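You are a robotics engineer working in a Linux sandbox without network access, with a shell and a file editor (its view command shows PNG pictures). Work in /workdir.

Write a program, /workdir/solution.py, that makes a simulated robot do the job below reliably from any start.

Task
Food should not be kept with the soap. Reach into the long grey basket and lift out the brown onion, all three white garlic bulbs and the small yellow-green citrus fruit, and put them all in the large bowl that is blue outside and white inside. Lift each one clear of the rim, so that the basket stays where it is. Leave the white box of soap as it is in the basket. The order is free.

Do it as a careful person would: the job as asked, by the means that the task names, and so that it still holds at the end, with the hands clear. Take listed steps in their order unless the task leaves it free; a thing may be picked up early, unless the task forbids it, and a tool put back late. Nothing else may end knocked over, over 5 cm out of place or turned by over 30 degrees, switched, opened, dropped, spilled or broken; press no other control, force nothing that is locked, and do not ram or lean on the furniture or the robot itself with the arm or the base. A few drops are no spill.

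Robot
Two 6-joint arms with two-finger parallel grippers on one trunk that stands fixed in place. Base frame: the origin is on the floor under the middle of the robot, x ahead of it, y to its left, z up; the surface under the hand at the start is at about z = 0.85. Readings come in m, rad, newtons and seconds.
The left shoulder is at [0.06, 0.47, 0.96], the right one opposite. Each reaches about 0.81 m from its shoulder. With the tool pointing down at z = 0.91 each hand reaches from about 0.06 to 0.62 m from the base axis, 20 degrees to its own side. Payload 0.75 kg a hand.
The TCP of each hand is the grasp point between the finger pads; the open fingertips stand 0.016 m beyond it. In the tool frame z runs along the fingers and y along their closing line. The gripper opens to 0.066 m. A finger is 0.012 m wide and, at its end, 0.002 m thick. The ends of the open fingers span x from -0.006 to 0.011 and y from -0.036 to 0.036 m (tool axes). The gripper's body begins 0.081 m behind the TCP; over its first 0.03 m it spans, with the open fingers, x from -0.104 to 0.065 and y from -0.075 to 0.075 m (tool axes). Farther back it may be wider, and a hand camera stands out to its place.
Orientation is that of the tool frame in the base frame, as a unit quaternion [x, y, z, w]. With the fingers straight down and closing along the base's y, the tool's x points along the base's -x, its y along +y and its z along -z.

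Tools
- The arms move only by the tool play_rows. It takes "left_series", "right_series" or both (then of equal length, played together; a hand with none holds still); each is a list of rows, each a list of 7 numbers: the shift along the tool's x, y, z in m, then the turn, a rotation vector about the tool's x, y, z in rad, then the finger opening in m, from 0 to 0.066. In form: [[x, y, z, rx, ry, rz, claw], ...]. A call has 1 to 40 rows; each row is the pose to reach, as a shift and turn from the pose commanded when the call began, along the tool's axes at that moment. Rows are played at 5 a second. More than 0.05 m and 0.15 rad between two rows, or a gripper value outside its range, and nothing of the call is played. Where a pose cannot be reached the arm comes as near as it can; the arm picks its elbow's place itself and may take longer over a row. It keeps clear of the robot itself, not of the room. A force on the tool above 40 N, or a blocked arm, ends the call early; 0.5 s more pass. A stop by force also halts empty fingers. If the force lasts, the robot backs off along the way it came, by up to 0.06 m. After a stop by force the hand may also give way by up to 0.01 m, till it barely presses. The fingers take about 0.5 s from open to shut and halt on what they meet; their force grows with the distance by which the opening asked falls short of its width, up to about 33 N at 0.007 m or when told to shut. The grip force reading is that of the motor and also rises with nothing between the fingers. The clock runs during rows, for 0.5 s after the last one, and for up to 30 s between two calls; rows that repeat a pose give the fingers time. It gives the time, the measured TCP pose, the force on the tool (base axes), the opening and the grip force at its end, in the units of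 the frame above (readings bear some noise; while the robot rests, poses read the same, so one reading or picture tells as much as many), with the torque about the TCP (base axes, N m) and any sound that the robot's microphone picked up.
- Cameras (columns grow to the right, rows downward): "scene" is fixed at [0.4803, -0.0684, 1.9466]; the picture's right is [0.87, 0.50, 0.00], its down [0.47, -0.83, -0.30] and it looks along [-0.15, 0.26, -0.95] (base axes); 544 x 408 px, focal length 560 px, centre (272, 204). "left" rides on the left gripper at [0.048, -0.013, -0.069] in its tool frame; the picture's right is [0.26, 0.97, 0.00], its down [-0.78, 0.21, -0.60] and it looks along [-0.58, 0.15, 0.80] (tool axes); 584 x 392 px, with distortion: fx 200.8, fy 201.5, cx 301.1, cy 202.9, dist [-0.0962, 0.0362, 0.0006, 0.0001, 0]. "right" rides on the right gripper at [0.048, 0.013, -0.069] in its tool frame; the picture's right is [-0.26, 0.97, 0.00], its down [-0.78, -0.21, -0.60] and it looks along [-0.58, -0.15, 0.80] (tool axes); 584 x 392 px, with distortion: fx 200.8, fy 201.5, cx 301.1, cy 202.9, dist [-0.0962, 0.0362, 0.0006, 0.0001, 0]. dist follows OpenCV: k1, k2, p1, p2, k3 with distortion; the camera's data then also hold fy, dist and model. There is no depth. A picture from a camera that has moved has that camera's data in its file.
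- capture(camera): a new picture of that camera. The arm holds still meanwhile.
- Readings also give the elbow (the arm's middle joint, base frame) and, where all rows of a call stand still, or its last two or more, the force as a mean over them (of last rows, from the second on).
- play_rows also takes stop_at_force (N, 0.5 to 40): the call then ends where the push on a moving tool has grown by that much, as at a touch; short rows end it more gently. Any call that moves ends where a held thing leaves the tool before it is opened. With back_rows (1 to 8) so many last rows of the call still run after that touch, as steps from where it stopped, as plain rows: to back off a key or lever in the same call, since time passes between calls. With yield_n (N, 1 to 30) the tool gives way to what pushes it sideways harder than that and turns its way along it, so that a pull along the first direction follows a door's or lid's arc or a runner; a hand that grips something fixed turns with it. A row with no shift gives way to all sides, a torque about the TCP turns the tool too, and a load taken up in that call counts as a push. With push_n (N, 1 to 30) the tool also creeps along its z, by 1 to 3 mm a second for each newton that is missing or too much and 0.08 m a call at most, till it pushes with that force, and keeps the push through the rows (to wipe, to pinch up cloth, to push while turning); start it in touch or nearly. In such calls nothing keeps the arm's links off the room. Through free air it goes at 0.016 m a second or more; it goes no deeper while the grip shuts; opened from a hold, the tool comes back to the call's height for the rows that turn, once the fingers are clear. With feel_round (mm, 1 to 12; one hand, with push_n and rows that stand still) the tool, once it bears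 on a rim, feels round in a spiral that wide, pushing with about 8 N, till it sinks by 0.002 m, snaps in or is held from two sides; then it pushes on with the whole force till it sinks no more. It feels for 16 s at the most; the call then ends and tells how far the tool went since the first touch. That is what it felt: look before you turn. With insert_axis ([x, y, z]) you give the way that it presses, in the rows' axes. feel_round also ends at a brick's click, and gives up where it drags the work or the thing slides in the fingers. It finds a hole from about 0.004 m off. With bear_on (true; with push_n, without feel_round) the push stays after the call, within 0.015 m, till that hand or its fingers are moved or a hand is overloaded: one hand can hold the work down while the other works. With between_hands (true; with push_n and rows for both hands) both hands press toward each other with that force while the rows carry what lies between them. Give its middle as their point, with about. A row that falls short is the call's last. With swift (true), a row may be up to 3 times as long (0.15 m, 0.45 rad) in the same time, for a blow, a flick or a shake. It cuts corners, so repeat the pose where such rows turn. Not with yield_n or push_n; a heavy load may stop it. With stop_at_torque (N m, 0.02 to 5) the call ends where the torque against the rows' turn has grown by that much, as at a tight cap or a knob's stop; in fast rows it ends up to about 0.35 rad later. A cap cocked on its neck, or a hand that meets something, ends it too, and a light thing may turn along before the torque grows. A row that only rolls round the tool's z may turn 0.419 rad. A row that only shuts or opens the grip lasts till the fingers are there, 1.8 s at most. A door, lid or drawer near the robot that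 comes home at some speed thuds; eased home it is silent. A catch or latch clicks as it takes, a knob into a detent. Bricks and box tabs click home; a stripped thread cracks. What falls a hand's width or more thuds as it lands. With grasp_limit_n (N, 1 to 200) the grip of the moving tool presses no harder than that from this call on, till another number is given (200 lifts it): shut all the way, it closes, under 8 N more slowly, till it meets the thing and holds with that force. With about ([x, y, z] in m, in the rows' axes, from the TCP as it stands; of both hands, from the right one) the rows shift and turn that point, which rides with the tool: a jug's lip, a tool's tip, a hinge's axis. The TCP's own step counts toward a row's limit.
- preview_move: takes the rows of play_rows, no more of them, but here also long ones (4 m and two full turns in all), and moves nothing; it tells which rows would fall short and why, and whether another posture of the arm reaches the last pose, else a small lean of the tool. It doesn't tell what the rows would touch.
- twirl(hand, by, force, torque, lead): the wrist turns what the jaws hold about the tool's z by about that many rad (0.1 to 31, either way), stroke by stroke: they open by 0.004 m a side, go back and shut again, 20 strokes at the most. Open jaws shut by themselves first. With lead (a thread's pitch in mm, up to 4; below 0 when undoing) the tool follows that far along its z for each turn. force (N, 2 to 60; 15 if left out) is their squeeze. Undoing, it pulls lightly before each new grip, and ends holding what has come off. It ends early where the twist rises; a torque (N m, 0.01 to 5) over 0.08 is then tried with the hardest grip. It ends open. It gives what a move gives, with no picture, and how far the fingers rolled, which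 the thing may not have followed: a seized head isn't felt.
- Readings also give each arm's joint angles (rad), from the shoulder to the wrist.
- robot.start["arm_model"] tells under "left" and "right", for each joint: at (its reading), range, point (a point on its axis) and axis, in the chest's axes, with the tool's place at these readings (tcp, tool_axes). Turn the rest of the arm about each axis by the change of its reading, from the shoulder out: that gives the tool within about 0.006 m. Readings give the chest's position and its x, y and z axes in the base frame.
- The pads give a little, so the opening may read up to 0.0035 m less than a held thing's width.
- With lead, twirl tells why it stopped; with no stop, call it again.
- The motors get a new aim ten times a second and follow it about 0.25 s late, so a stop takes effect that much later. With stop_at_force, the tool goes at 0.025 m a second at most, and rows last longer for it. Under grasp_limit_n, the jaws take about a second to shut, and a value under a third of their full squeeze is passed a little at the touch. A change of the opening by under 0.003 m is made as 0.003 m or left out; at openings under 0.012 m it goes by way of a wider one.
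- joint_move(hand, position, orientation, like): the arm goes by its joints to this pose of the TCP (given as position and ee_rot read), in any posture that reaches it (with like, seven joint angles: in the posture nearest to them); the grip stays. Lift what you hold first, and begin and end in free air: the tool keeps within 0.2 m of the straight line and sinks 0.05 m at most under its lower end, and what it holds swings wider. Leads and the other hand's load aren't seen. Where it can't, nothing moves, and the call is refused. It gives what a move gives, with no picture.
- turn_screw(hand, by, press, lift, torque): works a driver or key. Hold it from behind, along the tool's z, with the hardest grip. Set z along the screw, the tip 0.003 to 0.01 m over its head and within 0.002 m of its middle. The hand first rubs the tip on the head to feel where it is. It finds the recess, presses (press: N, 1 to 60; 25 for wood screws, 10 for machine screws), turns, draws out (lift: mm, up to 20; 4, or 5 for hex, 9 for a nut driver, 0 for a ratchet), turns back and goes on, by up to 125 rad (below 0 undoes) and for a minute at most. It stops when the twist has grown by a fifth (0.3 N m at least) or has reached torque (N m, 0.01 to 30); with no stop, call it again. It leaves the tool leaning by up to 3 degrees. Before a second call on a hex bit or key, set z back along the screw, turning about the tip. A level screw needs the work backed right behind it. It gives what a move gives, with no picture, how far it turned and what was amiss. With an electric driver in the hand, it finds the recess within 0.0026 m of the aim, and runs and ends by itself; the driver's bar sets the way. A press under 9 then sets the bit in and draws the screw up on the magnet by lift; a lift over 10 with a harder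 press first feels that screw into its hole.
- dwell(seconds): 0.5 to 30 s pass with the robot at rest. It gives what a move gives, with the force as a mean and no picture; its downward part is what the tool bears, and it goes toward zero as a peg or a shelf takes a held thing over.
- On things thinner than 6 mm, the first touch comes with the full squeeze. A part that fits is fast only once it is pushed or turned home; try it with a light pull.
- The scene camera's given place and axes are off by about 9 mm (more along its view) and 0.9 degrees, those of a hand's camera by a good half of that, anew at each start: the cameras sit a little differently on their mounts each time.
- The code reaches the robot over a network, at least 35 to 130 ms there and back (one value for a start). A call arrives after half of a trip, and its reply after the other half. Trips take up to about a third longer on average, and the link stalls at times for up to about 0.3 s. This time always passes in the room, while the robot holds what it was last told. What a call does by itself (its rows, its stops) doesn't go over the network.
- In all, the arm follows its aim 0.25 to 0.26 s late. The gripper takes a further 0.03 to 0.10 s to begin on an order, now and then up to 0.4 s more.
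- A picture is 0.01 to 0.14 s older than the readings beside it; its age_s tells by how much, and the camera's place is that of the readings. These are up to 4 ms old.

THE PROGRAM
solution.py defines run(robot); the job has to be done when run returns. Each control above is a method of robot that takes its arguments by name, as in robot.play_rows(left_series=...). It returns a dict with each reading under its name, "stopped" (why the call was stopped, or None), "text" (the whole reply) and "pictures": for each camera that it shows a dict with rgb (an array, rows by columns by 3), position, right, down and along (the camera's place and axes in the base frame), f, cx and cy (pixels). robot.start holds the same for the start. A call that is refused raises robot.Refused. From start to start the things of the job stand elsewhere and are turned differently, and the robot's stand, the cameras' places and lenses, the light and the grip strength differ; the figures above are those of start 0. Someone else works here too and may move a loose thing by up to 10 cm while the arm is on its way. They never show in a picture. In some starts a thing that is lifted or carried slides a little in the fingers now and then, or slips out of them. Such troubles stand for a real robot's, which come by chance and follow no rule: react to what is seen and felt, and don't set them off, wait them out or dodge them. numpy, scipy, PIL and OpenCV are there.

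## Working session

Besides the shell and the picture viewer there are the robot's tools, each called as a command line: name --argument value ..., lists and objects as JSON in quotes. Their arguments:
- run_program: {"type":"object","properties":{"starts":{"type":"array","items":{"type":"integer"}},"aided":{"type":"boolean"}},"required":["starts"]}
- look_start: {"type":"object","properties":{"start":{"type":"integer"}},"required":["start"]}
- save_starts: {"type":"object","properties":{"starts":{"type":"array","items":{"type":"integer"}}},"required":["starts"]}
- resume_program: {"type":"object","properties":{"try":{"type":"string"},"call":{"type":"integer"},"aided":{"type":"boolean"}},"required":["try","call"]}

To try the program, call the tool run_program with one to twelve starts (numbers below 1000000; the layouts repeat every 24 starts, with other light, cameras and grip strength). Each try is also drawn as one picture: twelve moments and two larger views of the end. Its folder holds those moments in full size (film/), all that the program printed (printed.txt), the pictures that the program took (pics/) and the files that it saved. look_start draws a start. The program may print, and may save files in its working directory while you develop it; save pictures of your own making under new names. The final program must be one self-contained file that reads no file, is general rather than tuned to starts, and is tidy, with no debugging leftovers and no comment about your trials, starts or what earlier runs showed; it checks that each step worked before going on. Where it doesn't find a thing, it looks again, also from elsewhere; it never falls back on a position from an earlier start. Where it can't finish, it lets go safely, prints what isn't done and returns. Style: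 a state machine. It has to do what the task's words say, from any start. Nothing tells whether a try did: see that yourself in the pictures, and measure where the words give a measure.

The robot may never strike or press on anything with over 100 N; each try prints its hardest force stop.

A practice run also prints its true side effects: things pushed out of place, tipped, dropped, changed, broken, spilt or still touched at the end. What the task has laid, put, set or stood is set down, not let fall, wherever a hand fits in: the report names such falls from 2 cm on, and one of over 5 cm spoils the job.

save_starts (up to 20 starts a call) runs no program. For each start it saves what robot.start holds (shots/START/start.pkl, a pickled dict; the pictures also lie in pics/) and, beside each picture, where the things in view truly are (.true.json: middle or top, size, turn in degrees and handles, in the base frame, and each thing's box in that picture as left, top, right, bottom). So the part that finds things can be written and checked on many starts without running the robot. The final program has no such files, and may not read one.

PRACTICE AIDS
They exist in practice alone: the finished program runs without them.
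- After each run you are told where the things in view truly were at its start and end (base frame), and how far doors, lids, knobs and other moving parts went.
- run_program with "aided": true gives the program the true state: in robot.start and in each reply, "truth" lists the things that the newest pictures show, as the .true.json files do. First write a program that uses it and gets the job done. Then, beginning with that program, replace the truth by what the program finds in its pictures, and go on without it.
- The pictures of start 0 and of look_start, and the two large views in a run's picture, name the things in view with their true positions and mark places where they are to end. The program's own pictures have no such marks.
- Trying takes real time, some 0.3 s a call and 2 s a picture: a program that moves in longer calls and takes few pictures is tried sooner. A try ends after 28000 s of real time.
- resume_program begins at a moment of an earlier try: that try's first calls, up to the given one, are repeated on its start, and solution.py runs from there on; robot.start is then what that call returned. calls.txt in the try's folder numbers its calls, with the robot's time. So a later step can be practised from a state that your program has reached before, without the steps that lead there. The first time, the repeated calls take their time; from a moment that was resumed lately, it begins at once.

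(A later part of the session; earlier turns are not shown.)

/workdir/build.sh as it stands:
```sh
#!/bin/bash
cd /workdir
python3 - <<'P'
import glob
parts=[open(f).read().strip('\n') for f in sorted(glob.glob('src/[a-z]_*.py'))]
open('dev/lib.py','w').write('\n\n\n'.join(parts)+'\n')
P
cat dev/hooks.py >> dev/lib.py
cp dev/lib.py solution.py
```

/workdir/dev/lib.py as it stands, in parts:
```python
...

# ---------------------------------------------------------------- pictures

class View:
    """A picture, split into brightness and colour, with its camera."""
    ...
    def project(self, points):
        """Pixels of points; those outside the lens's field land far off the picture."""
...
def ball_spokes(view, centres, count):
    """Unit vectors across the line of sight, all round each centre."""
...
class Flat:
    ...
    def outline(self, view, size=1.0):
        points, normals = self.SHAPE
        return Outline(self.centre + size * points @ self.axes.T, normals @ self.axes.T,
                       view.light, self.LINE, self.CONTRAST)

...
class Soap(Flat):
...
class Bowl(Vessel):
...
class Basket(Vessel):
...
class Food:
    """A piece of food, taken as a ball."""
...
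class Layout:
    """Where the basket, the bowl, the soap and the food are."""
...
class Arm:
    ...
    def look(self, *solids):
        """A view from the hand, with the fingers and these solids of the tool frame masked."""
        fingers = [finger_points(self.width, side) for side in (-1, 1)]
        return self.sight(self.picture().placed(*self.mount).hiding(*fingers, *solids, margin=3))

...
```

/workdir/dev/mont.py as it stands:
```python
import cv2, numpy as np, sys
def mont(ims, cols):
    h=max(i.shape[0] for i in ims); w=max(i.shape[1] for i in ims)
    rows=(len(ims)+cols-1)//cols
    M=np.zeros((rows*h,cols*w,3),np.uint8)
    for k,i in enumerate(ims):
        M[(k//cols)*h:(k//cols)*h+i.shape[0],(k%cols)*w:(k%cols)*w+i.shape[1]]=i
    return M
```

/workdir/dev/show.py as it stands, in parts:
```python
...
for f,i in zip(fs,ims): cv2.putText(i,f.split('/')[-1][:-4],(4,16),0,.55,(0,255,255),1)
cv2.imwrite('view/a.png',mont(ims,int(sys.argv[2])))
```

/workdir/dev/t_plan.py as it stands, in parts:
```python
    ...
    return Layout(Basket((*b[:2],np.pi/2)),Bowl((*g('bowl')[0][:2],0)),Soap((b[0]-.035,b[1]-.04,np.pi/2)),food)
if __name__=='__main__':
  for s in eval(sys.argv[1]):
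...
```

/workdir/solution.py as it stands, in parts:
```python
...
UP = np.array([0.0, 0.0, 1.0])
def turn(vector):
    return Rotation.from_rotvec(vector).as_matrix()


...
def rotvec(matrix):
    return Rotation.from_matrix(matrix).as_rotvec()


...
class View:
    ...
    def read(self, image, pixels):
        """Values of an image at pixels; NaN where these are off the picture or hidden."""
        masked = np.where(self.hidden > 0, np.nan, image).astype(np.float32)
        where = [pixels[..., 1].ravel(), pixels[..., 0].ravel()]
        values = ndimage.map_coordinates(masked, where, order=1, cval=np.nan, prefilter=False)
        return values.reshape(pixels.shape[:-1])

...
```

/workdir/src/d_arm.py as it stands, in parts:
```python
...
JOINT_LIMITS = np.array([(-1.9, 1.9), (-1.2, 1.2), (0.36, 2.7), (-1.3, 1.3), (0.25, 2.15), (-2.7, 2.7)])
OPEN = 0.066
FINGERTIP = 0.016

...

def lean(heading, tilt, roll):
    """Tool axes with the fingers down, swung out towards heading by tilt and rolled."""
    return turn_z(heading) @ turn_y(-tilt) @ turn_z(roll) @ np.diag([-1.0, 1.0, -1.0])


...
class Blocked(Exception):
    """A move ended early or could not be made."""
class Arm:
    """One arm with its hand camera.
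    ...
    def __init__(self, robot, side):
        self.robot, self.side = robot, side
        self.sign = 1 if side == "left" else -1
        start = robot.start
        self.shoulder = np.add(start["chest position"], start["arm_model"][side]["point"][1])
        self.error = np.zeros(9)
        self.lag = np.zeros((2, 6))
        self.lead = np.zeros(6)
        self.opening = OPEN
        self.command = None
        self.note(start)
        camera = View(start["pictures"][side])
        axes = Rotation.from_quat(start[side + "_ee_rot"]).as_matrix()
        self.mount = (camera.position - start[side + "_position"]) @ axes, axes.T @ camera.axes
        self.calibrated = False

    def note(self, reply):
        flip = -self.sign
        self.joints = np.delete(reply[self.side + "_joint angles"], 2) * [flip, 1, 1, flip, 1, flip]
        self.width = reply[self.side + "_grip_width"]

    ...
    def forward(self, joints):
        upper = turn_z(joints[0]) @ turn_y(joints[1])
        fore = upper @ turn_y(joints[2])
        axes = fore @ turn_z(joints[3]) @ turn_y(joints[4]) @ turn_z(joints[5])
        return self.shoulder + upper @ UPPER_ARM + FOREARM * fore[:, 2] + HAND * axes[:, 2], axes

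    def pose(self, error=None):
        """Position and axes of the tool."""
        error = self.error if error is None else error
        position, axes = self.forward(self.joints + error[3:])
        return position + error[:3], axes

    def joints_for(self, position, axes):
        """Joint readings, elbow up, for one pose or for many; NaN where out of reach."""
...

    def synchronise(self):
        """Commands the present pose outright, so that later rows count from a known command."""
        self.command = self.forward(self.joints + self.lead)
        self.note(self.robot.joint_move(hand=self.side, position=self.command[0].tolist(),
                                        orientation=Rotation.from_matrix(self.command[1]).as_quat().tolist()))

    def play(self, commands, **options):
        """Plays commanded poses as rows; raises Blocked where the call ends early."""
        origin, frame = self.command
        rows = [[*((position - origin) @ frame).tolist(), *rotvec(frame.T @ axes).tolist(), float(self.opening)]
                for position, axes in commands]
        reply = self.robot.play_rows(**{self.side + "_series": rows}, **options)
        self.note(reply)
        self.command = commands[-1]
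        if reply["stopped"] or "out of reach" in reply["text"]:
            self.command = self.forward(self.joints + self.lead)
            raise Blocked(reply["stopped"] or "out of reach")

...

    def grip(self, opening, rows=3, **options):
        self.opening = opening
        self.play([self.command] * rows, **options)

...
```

```bash
cd /workdir; python3 - <<'E'
p='/workdir/src/d_arm.py'; s=open(p).read()
a=s.index('    def play('); b=s.index('    def grip(')
s=s[:a]+'''    def play(self, aims, **options):
        """Plays joint commands as rows; raises Blocked where the call ends early."""
        origin, frame = self.forward(self.command)
        rows = [[*((position - origin) @ frame).tolist(), *rotvec(frame.T @ axes).tolist(), float(self.opening)]
                for position, axes in map(self.forward, aims)]
        reply = self.robot.play_rows(**{self.side + "_series": rows}, **options)
        self.note(reply)
        self.command = aims[-1]
        if reply["stopped"] or "out of reach" in reply["text"]:
            self.command = self.joints
            raise Blocked(reply["stopped"] or "out of reach")

    def follow(self, path):
        """Takes the joints along a path, each commanded ahead by its lag."""
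        start = last = self.joints
        lead, sense, aims = self.command - start, np.zeros(6), [self.command]
        for joints in path:
            turning = np.abs(joints - last) > 0.0015
            sense = np.where(turning, np.sign(joints - last), sense)
            lead = np.where(turning, np.where(sense > 0, self.lag[1], self.lag[0]), lead)
            last = np.where(turning, joints, last)
            aim = joints + lead
            aim[2] = max(aim[2], JOINT_LIMITS[2, 0] - 0.05)
            (old, frame), (new, axes) = self.forward(aims[-1]), self.forward(aim)
            count = int(max(np.linalg.norm(new - old) / 0.045, np.linalg.norm(rotvec(frame.T @ axes)) / 0.13)) + 1
            aims += list(np.linspace(aims[-1], aim, count + 1)[1:])
        for first in range(1, len(aims), 30):
            self.play(aims[first:first + 30])
        for row, way in enumerate((-1, 1)):
            learnt = np.clip(self.command - self.joints, *(LAG[row] + side * LAG_RANGE for side in (-1, 1)))
            self.lag[row] = np.where((sense == way) & (way * (self.joints - start) > 0.006), learnt, self.lag[row])

    def swing(self, goal, pace=0.035):
        """Goes to these joint readings, evenly in the joints."""
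        distance = np.linalg.norm(self.forward(goal)[0] - self.forward(self.joints)[0])
        shares = eased(max(distance / pace, np.linalg.norm(goal - self.joints) / 0.08))
        self.follow(self.joints + shares * (goal - self.joints))

    def travel(self, position, axes, pace=0.035):
        """Goes to a pose, evenly in the joints."""
        goal = self.joints_for(position, axes)
        if np.isnan(goal).any():
            raise Blocked("out of reach")
        self.swing(goal, pace)

    def move(self, position, axes, pace=0.02):
        """Goes to a pose along a straight line, where all of that is within reach."""
        origin, frame = self.pose()
        rotation = rotvec(frame.T @ axes)
        shares = eased(max(np.linalg.norm(position - origin) / pace, np.linalg.norm(rotation) / 0.08))
        path = self.joints_for(origin + shares * (position - origin), frame @ turn(shares * rotation))
        if np.isnan(path).any():
            self.travel(position, axes, pace)
        else:
            self.follow(path)

'''+s[b:]
a=s.index('    def synchronise('); b=s.index('    def play(')
s=s[:a]+'''    def synchronise(self):
        """Commands the present pose outright, so that later rows count from a known command."""
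        self.command = self.joints + self.lag.mean(axis=0)
        position, axes = self.forward(self.command)
        self.note(self.robot.joint_move(hand=self.side, position=position.tolist(),
                                        orientation=Rotation.from_matrix(axes).as_quat().tolist()))

'''+s[b:]
s=s.replace('''        self.lag = np.zeros((2, 6))
        self.lead = np.zeros(6)
''','''        self.lag = LAG.copy()
''')
s=s.replace('''OPEN = 0.066
''','''LAG = np.array([(-0.004, -0.036, -0.016, -0.005, -0.007, -0.005), (0.003, -0.005, 0.002, 0.006, 0.005, 0.005)])
LAG_RANGE = np.array([0.004, 0.02, 0.012, 0.008, 0.008, 0.006])
OPEN = 0.066
''')
s=s.replace('''def lean(''','''def eased(steps):
    """Shares of a way, from a gentle start to a gentle end, in a little more than so many steps."""
    shares = np.linspace(0, 1, int(steps) + 3)[1:, None]
    return shares - 0.35 * np.sin(2 * np.pi * shares) / (2 * np.pi)


def lean(''',1)
s=s.replace('''        self.width = reply''','''        self.force = np.array(reply[self.side + "_ft_force"])
        self.width = reply''')
open(p,'w').write(s)
E
./build.sh; cat >> solution.py <<'E'

def run(robot):
    np.set_printoptions(precision=3,suppress=True,linewidth=200)
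    a=Arm(robot,'left'); a.synchronise(); a.lag=LAG.copy(); out=[]
    def tr(f,*p,**k):
        try: f(*p,**k); s=''
        except Blocked as e: s='!'+str(e)[:17]
        return '%3.0f%s'%(np.linalg.norm(a.force),s)
    for elbow in(1.0,.8,.68,.58,.5,.43,.37):
      for tilt in(.25,.8):
        # joints with the TCP at z=.91
        sh=np.arange(.2,1.3,.002); Q=np.array([[-.25,s,elbow,0,np.pi-tilt-s-elbow,0] for s in sh]); q=min(Q,key=lambda q:abs(a.forward(q)[0][2]-.91))
        up=q-[0,.15,0,0,0,0]; p,R=a.forward(q)
        r=[tr(a.swing,up),tr(a.swing,q,.015)]; l1=(a.command-a.joints)*1e3
        r+=[tr(a.swing,q-[0,.05,0,0,0,0],.015)]; l2=(a.command-a.joints)*1e3; f=a.force.copy()
        r+=[tr(a.swing,q,.015),tr(a.move,p-.04*R[:,2],R,.015),tr(a.move,p,R,.015),tr(a.move,p+.015*UP,R,.015)]
        out.append('%.2f %.2f r%.3f %s down %s up %s %s'%(elbow,tilt,np.linalg.norm(p[:2]-a.shoulder[:2]),' '.join(r),l1[1:3].round(),l2[1:3].round(),f.round()))
    print('\n'.join(out))
E
```

```text
(no output)
```

run_program --starts '[22,4]' --aided true

```text
start 22: the program ran to its end; ended at 153 s after 97 calls; force stops 9, the hardest at 40 N; side effects: none; picture: runs/010_start22/film.png
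truly, at the start (base frame, m): onion middle [0.336, -0.158, 0.88], turned -93.0 degrees; serving bowl top [0.623, 0.005, 0.858], turned 15.0 degrees; garlic bulb middle [0.309, 0.069, 0.869], turned 1.0 degrees; garlic bulb middle [0.301, -0.002, 0.87], turned -92.0 degrees; garlic bulb middle [0.36, 0.027, 0.871], turned -40.0 degrees; calamansi middle [0.352, -0.092, 0.867], turned -90.0 degrees; grey basket middle [0.33, -0.061, 0.885], turned -90.0 degrees; laundry soap box middle [0.295, -0.101, 0.884], turned -90.0 degrees; serving bowl middle [0.623, 0.005, 0.9], turned 15.0 degrees
truly, at the end (base frame, m): onion middle [0.336, -0.158, 0.88], turned -93.0 degrees; serving bowl top [0.623, 0.005, 0.858], turned 15.0 degrees; garlic bulb middle [0.309, 0.069, 0.869], turned 1.0 degrees; garlic bulb middle [0.301, -0.002, 0.87], turned -92.0 degrees; garlic bulb middle [0.36, 0.027, 0.871], turned -40.0 degrees; calamansi middle [0.352, -0.092, 0.867], turned -90.0 degrees; grey basket middle [0.33, -0.061, 0.885], turned -90.0 degrees; food waste caddy middle [0.79, 0.49, 0.944], turned -90.0 degrees; laundry soap box middle [0.295, -0.101, 0.884], turned -90.0 degrees; food waste caddy lid middle [0.789, 0.49, 1.045], turned to -0.0 degrees (shut 0.0, open 108.0); food waste caddy handle middle [0.884, 0.49, 1.003], turned to -94.0 degrees (shut -94.0, open 94.0); wire caddy middle [0.891, -0.001, 0.941], turned -90.0 degrees; drip tray middle [0.89, -0.005, 0.855], turned -90.0 degrees; green tray middle [1.025, 0.23, 1.088], turned -90.0 degrees; serving bowl middle [0.623, 0.005, 0.9], turned 15.0 degrees; kitchen soap box middle [1.02, 0.05, 1.067], turned 0.0 degrees
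truly, parts that move: food waste caddy lid turns from 0 (shut) to 108 (open) degrees: -0 at the start, -0 to -0 on the way, -0 at the end; food waste caddy handle turns from -94 (shut) to 94 (open) degrees: -94 at the start, -94 to -94 on the way, -94 at the end
1.00 0.25 r0.588   9   9  16   6   9  10   9 down [-6. -8.] up [-49.  -9.] [16. -3. -3.]
1.00 0.80 r0.694  31   6  17   5  28  28  10 down [-9. -3.] up [-53. -10.] [16. -4. -4.]
0.80 0.25 r0.610   9   7  31  10   8   6  10 down [ -4. -12.] up [-51.  -4.] [30. -8.  2.]
0.80 0.80 r0.715  37  10  22   9  32  33   9 down [ -4. -16.] up [-52. -14.] [21. -5. -4.]
0.68 0.25 r0.620   9  21  10  10  10  32  34 down [ -6. -11.] up [-57.   2.] [ 8. -2. -5.]
0.68 0.80 r0.725  38  18!stopped in row 1   27  10  24!stopped in row 3   34  10 down [0. 0.] up [13.  6.] [-26.   7.  -2.]
0.58 0.25 r0.626  25  29  40  12  10  26  17 down [ 7. -7.] up [-43.  10.] [ 38. -10.   4.]
0.58 0.80 r0.731   4!stopped in row 9   31  20  34  35!stopped in row 3   37  22 down [ 34. -40.] up [-13. -38.] [19. -5. -3.]
0.50 0.25 r0.631  31  20  35  13  12  33  31 down [-2. -9.] up [-43.   8.] [33. -9.  2.]
0.50 0.80 r0.735  24!stopped in row 10   5  24!stopped in row 3   20  33!stopped in row 3   37  24 down [14.  8.] up [0. 0.] [23. -6.  3.]
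0.43 0.25 r0.634  11  31  32  16  21  28  17 down [-9. 18.] up [-40.   6.] [31. -8.  2.]
0.43 0.80 r0.738  37   6  32  13  34!stopped in row 3   34  21 down [-12.  28.] up [-70.  58.] [31. -9. -1.]
0.37 0.25 r0.636  13  29  29   9  12  28  28!out of reach down [ 4. -6.] up [-34.  -8.] [28. -7.  2.]
0.37 0.80 r0.740  30  28  28  24  31!stopped in row 3   26  26!out of reach down [-2. 51.] up [-43.  14.] [27. -7. -2.]

start 4: the program ran to its end; ended at 153 s after 97 calls; force stops 20, the hardest at 40 N; side effects: none; picture: runs/010_start4/film.png
truly, at the start (base frame, m): onion middle [0.336, -0.098, 0.88], turned -93.0 degrees; serving bowl top [0.635, 0.062, 0.858], turned -142.0 degrees; garlic bulb middle [0.309, 0.129, 0.869], turned 1.0 degrees; garlic bulb middle [0.301, 0.058, 0.87], turned -92.0 degrees; garlic bulb middle [0.36, 0.087, 0.871], turned -40.0 degrees; calamansi middle [0.352, -0.031, 0.867], turned -90.0 degrees; grey basket middle [0.33, -0.001, 0.885], turned -90.0 degrees; laundry soap box middle [0.295, -0.041, 0.884], turned -90.0 degrees; serving bowl middle [0.635, 0.062, 0.9], turned -142.0 degrees
truly, at the end (base frame, m): onion middle [0.336, -0.098, 0.88], turned -93.0 degrees; serving bowl top [0.635, 0.062, 0.858], turned -142.0 degrees; garlic bulb middle [0.309, 0.129, 0.869], turned 1.0 degrees; garlic bulb middle [0.301, 0.058, 0.87], turned -92.0 degrees; garlic bulb middle [0.36, 0.087, 0.871], turned -40.0 degrees; calamansi middle [0.352, -0.031, 0.867], turned -90.0 degrees; grey basket middle [0.33, -0.001, 0.885], turned -90.0 degrees; food waste caddy middle [0.79, 0.54, 0.944], turned -90.0 degrees; laundry soap box middle [0.295, -0.041, 0.884], turned -90.0 degrees; food waste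 caddy lid middle [0.789, 0.54, 1.045], turned to -0.0 degrees (shut 0.0, open 108.0); serving bowl middle [0.635, 0.062, 0.9], turned -142.0 degrees; food waste caddy handle middle [0.884, 0.54, 1.003], turned to -94.0 degrees (shut -94.0, open 94.0); wire caddy middle [0.891, 0.049, 0.941], turned -90.0 degrees; green tray middle [1.025, 0.28, 1.088], turned -90.0 degrees; drip tray middle [0.89, 0.045, 0.855], turned -90.0 degrees; kitchen soap box middle [1.02, 0.1, 1.067], turned 0.0 degrees
truly, parts that move: food waste caddy lid turns from 0 (shut) to 108 (open) degrees: -0 at the start, -0 to -0 on the way, -0 at the end; food waste caddy handle turns from -94 (shut) to 94 (open) degrees: -94 at the start, -94 to -94 on the way, -94 at the end
1.00 0.25 r0.588  20   4   8   6  11  10   9 down [-7.  0.] up [-51.  -9.] [-1.  0. -8.]
1.00 0.80 r0.694  14   8   8   8  28  28  10 down [-5. -4.] up [-55. -11.] [ 0.  0. -8.]
0.80 0.25 r0.610   8  11   7  22  11   7  32 down [-6.  2.] up [-45. -22.] [ 5. -2. -4.]
0.80 0.80 r0.715  26  32  11  21  30  34  11 down [-11. -14.] up [-51. -18.] [ -5.   1. -10.]
0.68 0.25 r0.620  13   5  29   6  11   6  31 down [-6. -6.] up [-52.   2.] [28. -7.  2.]
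0.68 0.80 r0.725  34   7!stopped in row 2   29  34  37!stopped in row 3   32  10 down [0. 0.] up [18. -4.] [-27.   8.  -3.]
0.58 0.25 r0.627   8  19  39   5  16   6  36 down [6. 0.] up [-31.  -5.] [ 38. -10.   5.]
0.58 0.80 r0.731  13!stopped in row 10   4  15  10  26!stopped in row 3   38   9 down [15. -1.] up [-37.  12.] [14. -4. -3.]
0.50 0.25 r0.631   9  23  38  24!stopped in row 1   12  20  18 down [-13.  26.] up [-40.   3.] [36. -9.  5.]
0.50 0.80 r0.735   7!stopped in row 10  16   6!stopped in row 3   37  37!stopped in row 3    5  15 down [ 24. -19.] up [0. 0.] [ 4. -0.  4.]
0.43 0.25 r0.634  27   7  28  29   9  12   3 down [-27.  64.] up [-60.  59.] [27. -7.  3.]
0.43 0.80 r0.738  25   6!stopped in row 11  23!stopped in row 5   25!stopped in row 1   16!stopped in row 3   31!stopped in row 1   29!stopped in row 3  down [0. 0.] up [0. 0.] [-21.   4.  10.]
0.37 0.25 r0.636  12!stopped in row 4   13!stopped in row 4   27!stopped in row 3   15!stopped in row 3   10!stopped in row 5    3!stopped in row 4    3!out of reach down [0. 0.] up [0. 0.] [-25.   7.   8.]
0.37 0.80 r0.740   9!stopped in row 7    2!stopped in row 3    6!stopped in row 9   15!stopped in row 4    1!stopped in row 4    4!stopped in row 4    4!out of reach down [0. 0.] up [0. 0.] [ 4. -1.  4.]
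```

```bash
cd /workdir; ./build.sh; cat >> solution.py <<'E'

def run(robot):
    np.set_printoptions(precision=3,suppress=True,linewidth=200)
    a=Arm(robot,'left'); a.synchronise(); out=[]
    def tr(f,*p,**k):
        t=a.t if hasattr(a,'t') else 0
        try: f(*p,**k); s=''
        except Blocked as e: s='!'+str(e)[11:17]
        except robot.Refused as e: s='!R'+str(e)[:60]
        return '%3.0f%s'%(np.linalg.norm(a.force),s)
    def jm(q):
        a.command=q+np.where(q>a.joints,LAG[1],LAG[0]); p,R=a.forward(a.command)
        r=robot.joint_move(hand='left',position=p.tolist(),orientation=Rotation.from_matrix(R).as_quat().tolist()); a.note(r)
        if r['stopped']: a.command=a.joints; raise Blocked(r['stopped'])
    A=np.array([-.25,.5,1.1,0,.9,0])
    for elbow in(.7,.6,.52,.45):
        sh=np.arange(.2,1.3,.002); Q=np.array([[-.25,s,elbow,0,np.pi-.8-s-elbow,0] for s in sh]); q=min(Q,key=lambda q:abs(a.forward(q)[0][2]-.90))
        up=q-[0,.13,.05,0,.03,0]; a.lag=LAG.copy(); a.lag[0,1]=-.048
        r=[tr(jm,A),'jm',tr(jm,up),tr(jm,A),tr(jm,up),'rows',tr(a.swing,q,.015),str(((a.joints-q)*1e3)[1:3].round()),tr(a.swing,up,.02),tr(a.swing,q,.015),str(((a.joints-q)*1e3)[1:3].round()),tr(a.swing,up,.02),'slow',tr(a.swing,A,.005),tr(a.swing,up,.005)]
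        out.append('%.2f r%.3f %s'%(elbow,np.linalg.norm(a.forward(q)[0][:2]-a.shoulder[:2]),' '.join(r)))
    tr(jm,A)
    print('\n'.join(out))
E
```

```text
(no output)
```

run_program --starts '[22,4,9]' --aided true

```text
start 22: the program ran to its end; ended at 103 s after 42 calls; force stops 1, the hardest at 40 N; side effects: none; picture: runs/011_start22/film.png
truly, at the start (base frame, m): onion middle [0.336, -0.158, 0.88], turned -93.0 degrees; serving bowl top [0.623, 0.005, 0.858], turned 15.0 degrees; garlic bulb middle [0.309, 0.069, 0.869], turned 1.0 degrees; garlic bulb middle [0.301, -0.002, 0.87], turned -92.0 degrees; garlic bulb middle [0.36, 0.027, 0.871], turned -40.0 degrees; calamansi middle [0.352, -0.092, 0.867], turned -90.0 degrees; grey basket middle [0.33, -0.061, 0.885], turned -90.0 degrees; laundry soap box middle [0.295, -0.101, 0.884], turned -90.0 degrees; serving bowl middle [0.623, 0.005, 0.9], turned 15.0 degrees
truly, at the end (base frame, m): onion middle [0.336, -0.158, 0.88], turned -93.0 degrees; serving bowl top [0.623, 0.005, 0.858], turned 15.0 degrees; garlic bulb middle [0.309, 0.069, 0.869], turned 1.0 degrees; garlic bulb middle [0.301, -0.002, 0.87], turned -92.0 degrees; garlic bulb middle [0.36, 0.027, 0.871], turned -40.0 degrees; calamansi middle [0.352, -0.092, 0.867], turned -90.0 degrees; grey basket middle [0.33, -0.061, 0.885], turned -90.0 degrees; food waste caddy lid middle [0.789, 0.49, 1.045], turned to -0.0 degrees (shut 0.0, open 108.0); food waste caddy middle [0.79, 0.49, 0.944], turned -90.0 degrees; laundry soap box middle [0.295, -0.101, 0.884], turned -90.0 degrees; food waste caddy handle middle [0.884, 0.49, 1.003], turned to -94.0 degrees (shut -94.0, open 94.0);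 serving bowl middle [0.623, 0.005, 0.9], turned 15.0 degrees; green tray middle [1.025, 0.23, 1.088], turned -90.0 degrees; wire caddy middle [0.891, -0.001, 0.941], turned -90.0 degrees; drip tray middle [0.89, -0.005, 0.855], turned -90.0 degrees
truly, parts that move: food waste caddy lid turns from 0 (shut) to 108 (open) degrees: -0 at the start, -0 to -0 on the way, -0 at the end; food waste caddy handle turns from -94 (shut) to 94 (open) degrees: -94 at the start, -94 to -94 on the way, -94 at the end
0.70 r0.725  10 jm  32  26  33 rows  11 [-0. 12.]   8  12 [-0.  2.]  10 slow  27  34
0.60 r0.731  25 jm  34  26  34 rows  10 [2. 7.]  10   4 [ 4. -1.]  35 slow  10!row 1   24
0.52 r0.736  25 jm  19  26  34 rows  11 [5. 4.]   9  35 [-0.  9.]  31 slow  27   7
0.45 r0.739  27 jm  28  26  29 rows  12 [ 1. 16.]  13  10 [1. 4.]  10 slow  25  30

start 4: the program ran to its end; ended at 102 s after 42 calls; force stops 2, the hardest at 40 N; side effects: none; picture: runs/011_start4/film.png
truly, at the start (base frame, m): onion middle [0.336, -0.098, 0.88], turned -93.0 degrees; serving bowl top [0.635, 0.062, 0.858], turned -142.0 degrees; garlic bulb middle [0.309, 0.129, 0.869], turned 1.0 degrees; garlic bulb middle [0.301, 0.058, 0.87], turned -92.0 degrees; garlic bulb middle [0.36, 0.087, 0.871], turned -40.0 degrees; calamansi middle [0.352, -0.031, 0.867], turned -90.0 degrees; grey basket middle [0.33, -0.001, 0.885], turned -90.0 degrees; laundry soap box middle [0.295, -0.041, 0.884], turned -90.0 degrees; serving bowl middle [0.635, 0.062, 0.9], turned -142.0 degrees
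truly, at the end (base frame, m): onion middle [0.336, -0.098, 0.88], turned -93.0 degrees; serving bowl top [0.635, 0.062, 0.858], turned -142.0 degrees; garlic bulb middle [0.309, 0.129, 0.869], turned 1.0 degrees; garlic bulb middle [0.301, 0.058, 0.87], turned -92.0 degrees; garlic bulb middle [0.36, 0.087, 0.871], turned -40.0 degrees; calamansi middle [0.352, -0.031, 0.867], turned -90.0 degrees; grey basket middle [0.33, -0.001, 0.885], turned -90.0 degrees; food waste caddy lid middle [0.789, 0.54, 1.045], turned to -0.0 degrees (shut 0.0, open 108.0); laundry soap box middle [0.295, -0.041, 0.884], turned -90.0 degrees; food waste caddy middle [0.79, 0.54, 0.944], turned -90.0 degrees; serving bowl middle [0.635, 0.062, 0.9], turned -142.0 degrees; food waste caddy handle middle [0.884, 0.54, 1.003], turned to -94.0 degrees (shut -94.0, open 94.0); green tray middle [1.025, 0.28, 1.088], turned -90.0 degrees; wire caddy middle [0.891, 0.049, 0.941], turned -90.0 degrees; drip tray middle [0.89, 0.045, 0.855], turned -90.0 degrees; kitchen soap box middle [1.02, 0.1, 1.067], turned 0.0 degrees
truly, parts that move: food waste caddy lid turns from 0 (shut) to 108 (open) degrees: -0 at the start, -0 to -0 on the way, -0 at the end; food waste caddy handle turns from -94 (shut) to 94 (open) degrees: -94 at the start, -94 to -94 on the way, -94 at the end
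0.70 r0.725  14 jm  32  25  33 rows   4 [ 5. -2.]   7  10 [-6. 10.]  19 slow  27  24
0.60 r0.732  26 jm  35  25  34 rows  13 [7. 0.]  22!row 4   16 [-12.  -3.]  10 slow  17!row 3   36
0.52 r0.736  26 jm  27  25  15 rows  11 [-2. 12.]   9   7 [ 18. -28.]   9 slow  25  28
0.45 r0.739  25 jm  15  18  18 rows  14 [ 1. 19.]   9   8 [-3.  0.]  30 slow  26  20

start 9: the program ran to its end; ended at 100 s after 42 calls; force stops 2, the hardest at 40 N; side effects: none; picture: runs/011_start9/film.png
truly, at the start (base frame, m): onion middle [0.336, -0.016, 0.88], turned -93.0 degrees; serving bowl top [0.618, 0.011, 0.858], turned 15.0 degrees; garlic bulb middle [0.309, 0.211, 0.869], turned 1.0 degrees; garlic bulb middle [0.301, 0.14, 0.87], turned -92.0 degrees; garlic bulb middle [0.36, 0.169, 0.871], turned -40.0 degrees; calamansi middle [0.352, 0.051, 0.867], turned -90.0 degrees; grey basket middle [0.33, 0.081, 0.885], turned -90.0 degrees; laundry soap box middle [0.295, 0.041, 0.884], turned -90.0 degrees
truly, at the end (base frame, m): onion middle [0.336, -0.016, 0.88], turned -93.0 degrees; serving bowl top [0.618, 0.011, 0.858], turned 15.0 degrees; garlic bulb middle [0.309, 0.211, 0.869], turned 1.0 degrees; garlic bulb middle [0.301, 0.14, 0.87], turned -92.0 degrees; garlic bulb middle [0.36, 0.169, 0.871], turned -40.0 degrees; calamansi middle [0.352, 0.051, 0.867], turned -90.0 degrees; grey basket middle [0.33, 0.081, 0.885], turned -90.0 degrees; food waste caddy lid middle [0.789, 0.54, 1.045], turned to -0.0 degrees (shut 0.0, open 108.0); food waste caddy middle [0.79, 0.54, 0.944], turned -90.0 degrees; food waste caddy handle middle [0.884, 0.54, 1.003], turned to -94.0 degrees (shut -94.0, open 94.0); serving bowl middle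 [0.618, 0.011, 0.9], turned 15.0 degrees; wire caddy middle [0.891, 0.049, 0.941], turned -90.0 degrees; green tray middle [1.025, 0.28, 1.088], turned -90.0 degrees; drip tray middle [0.89, 0.045, 0.855], turned -90.0 degrees; dish brush middle [0.888, 0.03, 0.917], turned -90.0 degrees; kitchen soap box middle [1.02, 0.1, 1.067], turned 0.0 degrees
truly, parts that move: food waste caddy lid turns from 0 (shut) to 108 (open) degrees: -0 at the start, -0 to -0 on the way, -0 at the end; food waste caddy handle turns from -94 (shut) to 94 (open) degrees: -94 at the start, -94 to -94 on the way, -94 at the end
0.70 r0.725  24 jm  35  28  34 rows   8 [1. 5.]  10  12 [ 3. -5.]   8 slow  27  34
0.60 r0.731  27 jm  21  26  36 rows   8 [-2. 11.]  32   8 [-0. -3.]  10 slow  28  36
0.52 r0.736  26 jm  32  26   6 rows   5 [4. 0.]  39   1!row 1  [-124.  -59.]  26 slow  25!row 4   38
0.45 r0.739  25 jm  28  20  28 rows   4 [5. 4.]  22   7 [ 1. -5.]  24 slow  27  28
```

```bash
cd /workdir; cat > dev/moved.py <<'E'
import pickle,sys,numpy as np
def things(T):
    out={}
    for o in T or []:
        n=o['name']
        if n in('grey basket','laundry soap box') and 'centre' in o: out[n]=np.array(o['centre'])
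        if n=='serving bowl' and 'top' in o: out[n]=np.array(o['top'])
    return out
for d in sys.argv[1:]:
    D=pickle.load(open(f'runs/{d}/log.pkl','rb')); last=things(D['start'].get('truth')); out=[]
    for i,l in enumerate(D['looks']):
        for n,p in things(l['truth']).items():
            if n in last and np.abs(p-last[n]).max()>.0015: out.append('%d %s %s: %s %s'%(i,l['state'],l['target'] and l['target'][0],n.split()[1],((p-last[n])*1e3).round().tolist()))
            last[n]=p
    print(d,' | '.join(out))
E
python3 dev/moved.py 009_start2 009_start7 009_start9 009_start20; sed -n '/look 12\]/,/look 40\]/p' runs/009_start2/debug.txt | cut -c1-140 | grep -v '^--' | head -90
```

```text
009_start2 30 carry onion: soap [-2.0, 1.0, 0.0] | 43 descend garlic: basket [0.0, 2.0, 0.0]
009_start7 8 descend citrus: soap [-2.0, 2.0, 0.0] | 10 carry citrus: soap [-2.0, 3.0, 0.0] | 11 set_down citrus: bowl [69.0, -39.0, 25.0] | 12 survey citrus: bowl [-58.0, 51.0, -25.0] | 18 descend onion: basket [-2.0, 2.0, 0.0] | 18 descend onion: soap [-2.0, 2.0, 0.0] | 20 set_down onion: bowl [65.0, -18.0, 0.0]
009_start9 7 descend citrus: basket [2.0, -1.0, 0.0] | 7 descend citrus: soap [3.0, -2.0, 0.0]
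009_start20 7 descend citrus: basket [2.0, 2.0, 0.0] | 7 descend citrus: soap [1.0, 2.0, 0.0] | 11 survey citrus: bowl [-12.0, -9.0, 0.0] | 26 survey garlic: bowl [-3.0, 5.0, 0.0] | 31 descend garlic: basket [-2.0, 0.0, 0.0] | 32 descend garlic: basket [-3.0, 2.0, 0.0] | 32 descend garlic: soap [-2.0, 1.0, 0.0]
  [look 12]
  ball moved [-3.1, 4.0, -0.4] r 27.8 0.87 0.31 in tool [3.7, 1.7, -8.0]
  [look 13]
  ball moved [0.0, 0.0, 0.0] r 28.0 0.00 0.00 in tool [-1.8, 0.4, -6.9]
  [look 14]
  onion [377.8, 52.3, 879.2] 0.86
  garlic [343.4, 210.1, 871.5] 1.00
  garlic [349.7, 279.7, 871.6] 1.00
  garlic [400.2, 238.0, 871.5] 0.99
left onion clear 7.8
  [look 15]
anchor Basket 1.00 0.33 [0.2, 0.8, 0.7] [-0.1 -0.   0.2]
  found [-3.0, -1.0, 0.0] 1.00
  ball moved [0.5, 2.5, -0.0] r 27.9 1.00 0.85 in tool [2.5, -0.4, 99.3]
  soap [-0.6, 0.7, 7.6] 1.00 0.60
  clear 7.1 short 0.0 turn [ 0. -0. -0.]
  [look 16]
  ball moved [-0.1, -0.2, -0.3] r 27.6 1.00 0.79 in tool [0.6, 1.6, 51.3]
  [look 17]
  ball moved [-6.4, 4.9, -1.1] r 27.3 0.90 0.42 in tool [7.6, -3.7, -1.7]
  [look 18]
  ball moved [-2.6, 3.9, -0.2] r 27.9 0.69 0.33 in tool [3.3, 0.3, -7.7]
  [look 19]
  ball moved [-1.9, 0.1, -0.0] r 28.0 0.89 0.19 in tool [-1.0, -0.4, -4.8]
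  [look 20]
  onion [375.8, 52.5, 879.2] 0.85
  garlic [342.1, 210.6, 871.5] 1.00
  garlic [349.6, 280.3, 871.5] 1.00
  garlic [399.9, 238.7, 871.5] 0.99
left onion clear 7.6
  [look 21]
anchor Basket 1.00 0.33 [-0.9, -0.0, -0.7] [0.  0.1 0.1]
  found [-3.0, -1.0, 0.0] 0.99
  ball moved [0.3, 2.8, -0.0] r 27.9 1.00 0.85 in tool [3.8, -2.0, 99.1]
  soap [-1.1, 0.6, -6.3] 1.00 0.57
  clear 7.3 short 0.0 turn [ 0.  0. -0.]
  [look 22]
  ball moved [-1.0, 0.9, -0.4] r 27.5 1.00 0.79 in tool [0.5, -0.7, 50.2]
  [look 23]
  ball moved [-5.0, 2.4, -1.8] r 26.8 0.91 0.46 in tool [5.4, -1.5, -0.8]
  [look 24]
  ball moved [-3.8, 4.9, -0.0] r 28.0 0.85 0.27 in tool [5.2, -1.2, -7.6]
  [look 25]
  ball moved [0.0, 0.0, 0.0] r 28.0 0.00 0.00 in tool [-2.0, -1.4, -6.7]
  [look 26]
  onion [375.3, 53.1, 879.2] 0.84
  garlic [341.3, 211.7, 871.5] 1.00
  garlic [349.4, 280.8, 871.6] 1.00
  garlic [399.2, 239.5, 871.6] 1.00
left onion clear 7.4
  [look 27]
anchor Basket 1.00 0.33 [0.9, -0.0, 0.4] [-0. -0. -0.]
  found [-3.0, -1.0, 0.0] 0.99
  ball moved [0.0, 2.9, -0.0] r 28.0 1.00 0.85 in tool [4.9, -0.8, 98.5]
  soap [-0.9, 0.9, 4.7] 1.00 0.55
  clear 7.3 short 0.0 turn [0. 0. 0.]
  [look 28]
  ball moved [-1.1, 0.3, -0.5] r 27.4 1.00 0.79 in tool [1.0, 0.5, 51.0]
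  [look 29]
  ball moved [-0.5, 0.5, -2.0] r 26.6 0.96 0.54 in tool [1.6, 1.2, 2.2]
  width 54.7
  width 53.7
  [look 30]
  in hand [1.0, 0.0, 1.0] [3.4, 1.6, 2.9] 28.0 0.97 0.73
anchor Bowl 0.84 0.29 [-0.7, -2.9, -1.9] [ 0.1  0.2 -0.1]
  release [-24.0, -24.0, -61.0] clear 9.6 fall 2.0 tilt 31
  at [-0.4, 2.6, -1.0] 52.5
  [look 31]
  [look 32]
  garlic [341.3, 211.7, 871.5] 1.00
  garlic [349.4, 281.0, 871.5] 1.00
  garlic [399.2, 239.4, 871.6] 1.00
left garlic clear 9.9
  [look 33]
anchor Basket 0.94 0.41 [-0.8, -0.2, 2.0] [-0.2 -0.2  0.1]
  found [-3.0, -1.0, 0.0] 1.00
  ball moved [1.8, 0.7, 0.1] r 19.6 0.81 1.00 in tool [0.3, 3.5, 106.7]
  soap [-1.3, 0.1, -6.9] 1.00 1.00
  clear 9.6 short 4.6 turn [ 1.  0. -0.]
  [look 34]
  ball moved [0.2, 1.5, 0.1] r 19.6 0.88 1.00 in tool [0.9, -0.1, 46.4]
  [look 35]
  ball moved [-0.5, 0.4, -0.2] r 19.4 0.84 0.90 in tool [1.6, -0.6, 4.4]
  width 38.9
  width 38.9
  [look 36]
  in hand [0.6, -0.0, 2.8] [-2.1, 3.2, 6.3] 19.5 0.59 0.79
anchor Bowl 1.00 0.28 [3.1, 0.9, -3.4] [0.2 0.3 0.1]
  release [48.0, 8.0, -59.7] clear 4.8 fall 11.8 tilt 42
  at [1.4, -0.5, 1.3] 38.8
```

```bash
cd /workdir; cat > dev/replay.py <<'E'
import sys,types,pickle; sys.path.insert(0,'dev')
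from lib import *
from mont import mont
def load(d): return pickle.load(open(f'runs/{d}/log.pkl','rb'))
def layout_of(l):
    b,w,s,f=l['layout']; return Layout(Basket(b),Bowl(w),s is not None and Soap(s),[Food(*x) for x in f])
def view_of(D,i):
    l=D['looks'][i]
    if l['camera']=='scene': return None,View(l['pic'])
    a=Arm(types.SimpleNamespace(start=D['start'],capture=lambda camera:{'pictures':{camera:l['pic']}}),l['camera'])
    for k,v in l['arm'].items(): setattr(a,k,v)
    return a,a.look()
def draw(im,v,P,col=(0,0,255)):
    for p in v.project(P): cv2.circle(im,tuple(np.round(p).astype(int)),1,col,-1)
def overlay(D,i,gamma=.7):
    l=D['looks'][i]; a,v=view_of(D,i); im=np.ascontiguousarray((255*(np.asarray(l['pic']['rgb'])[...,::-1]/255)**gamma).astype(np.uint8))
    if l['layout']:
        L=layout_of(l)
        for T in(L.basket,L.bowl,L.soap):
            if T: draw(im,v,T.outline(v).points)
        for f in L.food: draw(im,v,f.centre+f.radius*1.03*ball_spokes(v,f.centre,32),(0,255,0))
    cv2.putText(im,'%d %s'%(i,l['state']),(4,16),0,.55,(0,255,255),1); return im
if __name__=='__main__':
    ims=[]
    for arg in sys.argv[2:]:
        d,idx=arg.split(':'); D=load(d); ims+=[overlay(D,int(i)) for i in idx.split(',')]
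    cv2.imwrite('view/a.png',mont(ims,int(sys.argv[1])))
E
python3 dev/replay.py 3 009_start2:16,17,18 009_start7:5,6,7 009_start9:4,6,7; for s in 7 9; do sed -n '/look 3\]/,/-- lift/p' runs/009_start$s/debug.txt | cut -c1-140 | grep -v '^--' | head -22; done
```

```text
  [look 3]
anchor Basket 0.97 0.18 [0.8, 0.5, -1.4] [ 0.1  0.  -0. ]
  found [-3.0, 3.0, 0.0] 1.00
  ball moved [1.5, -0.9, -0.2] r 14.3 1.00 1.00 in tool [1.6, 2.7, 103.9]
  soap [-0.7, 1.8, 7.9] 1.00 0.93
  clear -4.9 short 7.9 turn [  2.   5. -20.]
  [look 4]
  ball moved [-1.2, -0.4, -0.5] r 14.2 1.00 1.00 in tool [4.1, -0.7, 45.4]
  [look 5]
  ball moved [0.9, -0.3, -0.4] r 14.3 1.00 0.79 in tool [-7.3, -1.0, 39.8]
  [look 6]
  ball moved [0.4, 0.9, -0.4] r 14.2 1.00 1.00 in tool [0.1, -2.0, 46.3]
  [look 7]
  ball moved [-1.2, 0.7, -0.1] r 14.4 0.65 0.48 in tool [4.9, 3.2, 14.0]
  [look 8]
  ball moved [0.6, 0.1, 0.0] r 14.5 0.85 0.42 in tool [2.0, 1.8, 13.6]
  [look 9]
  ball moved [-1.0, 0.1, 0.0] r 14.5 0.95 0.40 in tool [2.3, 1.3, 12.5]
  width 27.7
  [look 3]
anchor Basket 0.86 0.21 [-4.2, -7.4, 7.4] [-0.7 -0.4 -0.3]
  found [-5.0, -13.0, 0.0] 0.99
  ball moved [2.3, -0.4, -0.0] r 14.5 1.00 1.00 in tool [-2.0, -3.7, 115.0]
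  soap [-3.3, 0.3, 44.7] 0.44 0.66
  clear 1.6 short 7.7 turn [-1.  5. 29.]
  [look 4]
  ball moved [-1.9, 0.7, 0.2] r 14.6 1.00 1.00 in tool [1.2, 0.8, 43.0]
  [look 5]
  ball moved [0.9, 0.7, 0.7] r 14.8 1.00 0.94 in tool [-5.2, 1.4, 9.9]
  [look 6]
  ball moved [0.6, -0.8, 0.6] r 14.8 1.00 0.94 in tool [-4.4, 1.0, 7.8]
  [look 7]
  ball moved [1.6, -0.3, 0.5] r 14.7 1.00 0.94 in tool [-4.2, 0.7, 7.6]
  width 26.3
```

View /workdir/view/a.png

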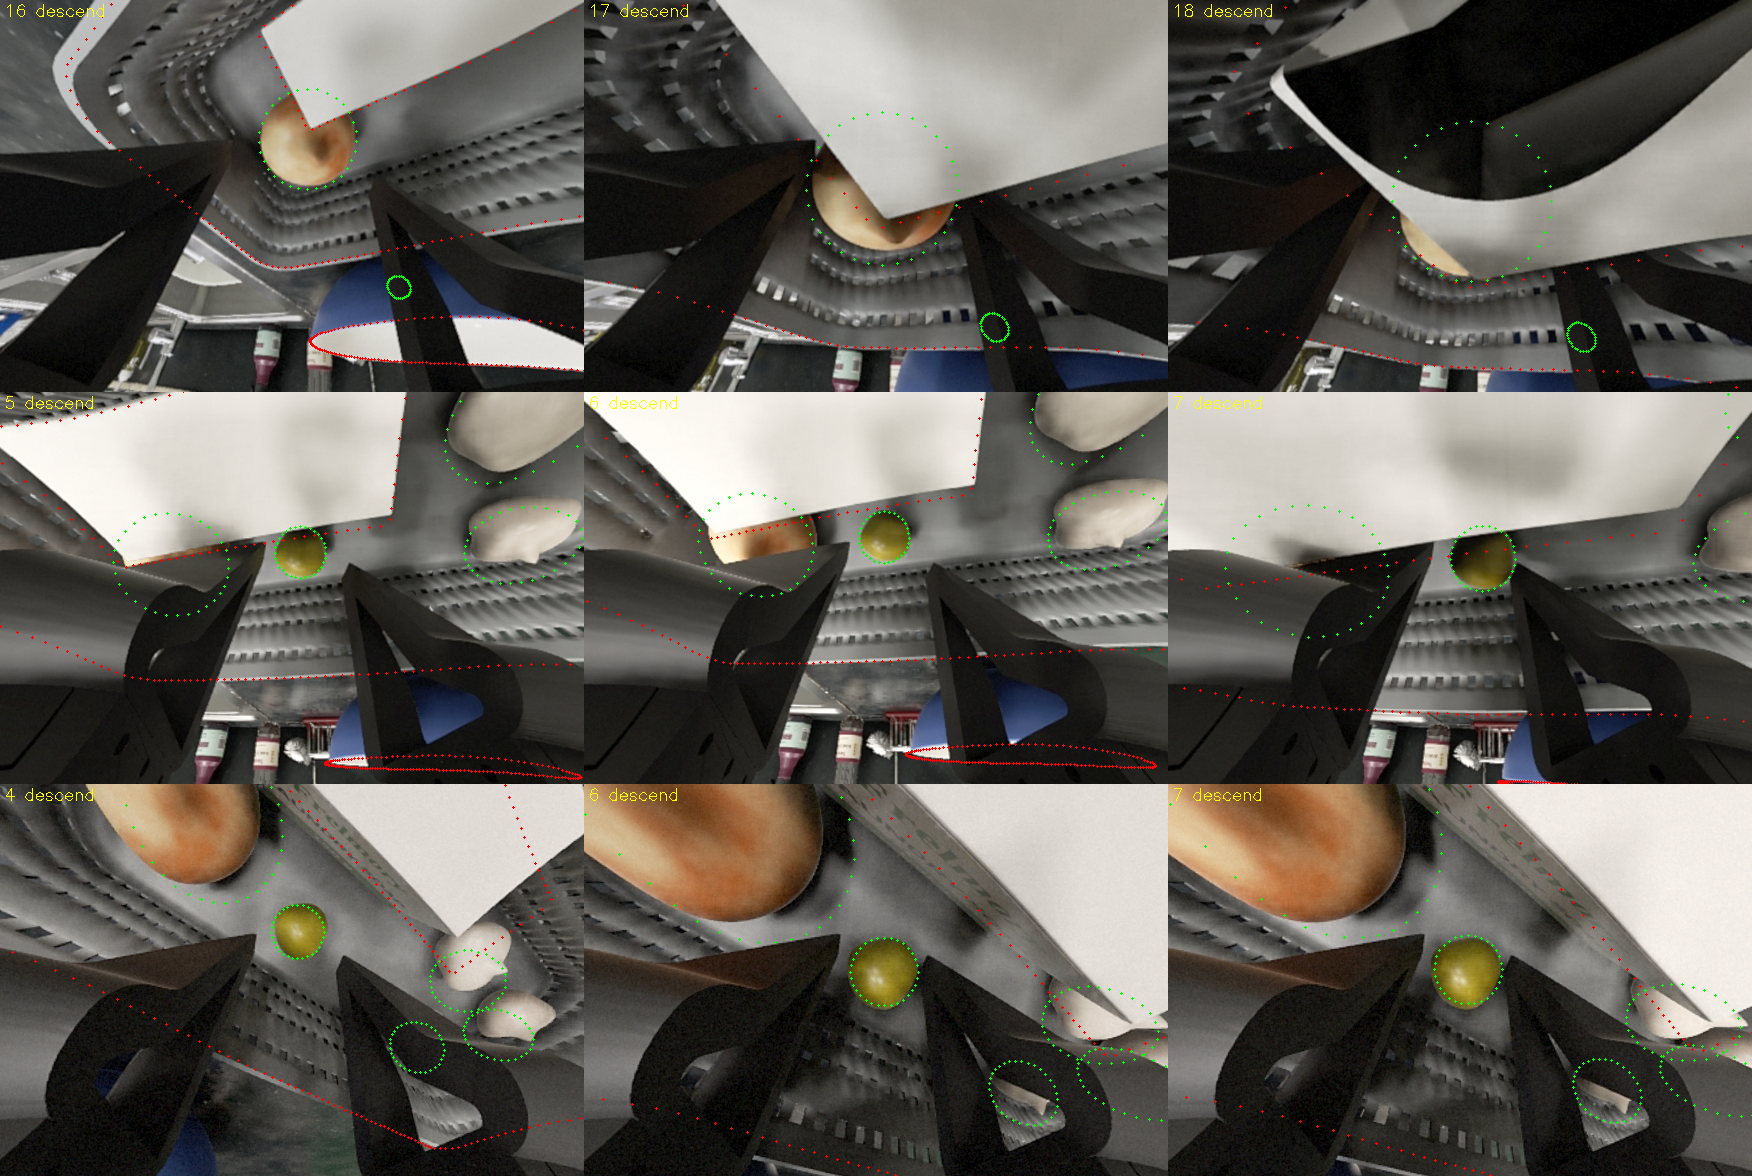

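```bash
cd /workdir; cat > dev/t_garlic.py <<'E'
from replay import *
ims=[]
for d in('009_start2','009_start20','009_start4'):
    D=load(d); idx=[i for i,l in enumerate(D['looks']) if l['target'] and l['target'][0]=='garlic' and l['state'] in('hover','descend')]
    idx=idx[::max(1,len(idx)//4)][:4] if d!='009_start4' else idx[1:3]
    for i in idx:
        a,v=view_of(D,i); c=v.project(D['looks'][i]['target'][1]).astype(int); sl=np.s_[max(c[1]-75,0):c[1]+75,c[0]-85:c[0]+85]
        rgb=np.asarray(D['looks'][i]['pic']['rgb'])[...,::-1]; w=cv2.GaussianBlur(v.red+v.yellow,(0,0),1.0)
        g=lambda x:np.dstack([np.clip(x*255,0,255).astype(np.uint8)[sl]]*3)
        ims.append(mont([rgb[sl],g(w*2.5+.25),g(cv2.GaussianBlur(v.red,(0,0),1.0)*5+.25)],1))
cv2.imwrite('view/a.png',mont(ims,10))
E
PYTHONPATH=dev python3 dev/t_garlic.py
```

```text
Traceback (most recent call last):
  File "/workdir/dev/t_garlic.py", line 1, in <module>
    from replay import *
  File "/workdir/dev/replay.py", line 2, in <module>
    from lib import *
  File "/workdir/dev/lib.py", line 9, in <module>
    import cv2
ModuleNotFoundError: No module named 'cv2'
```

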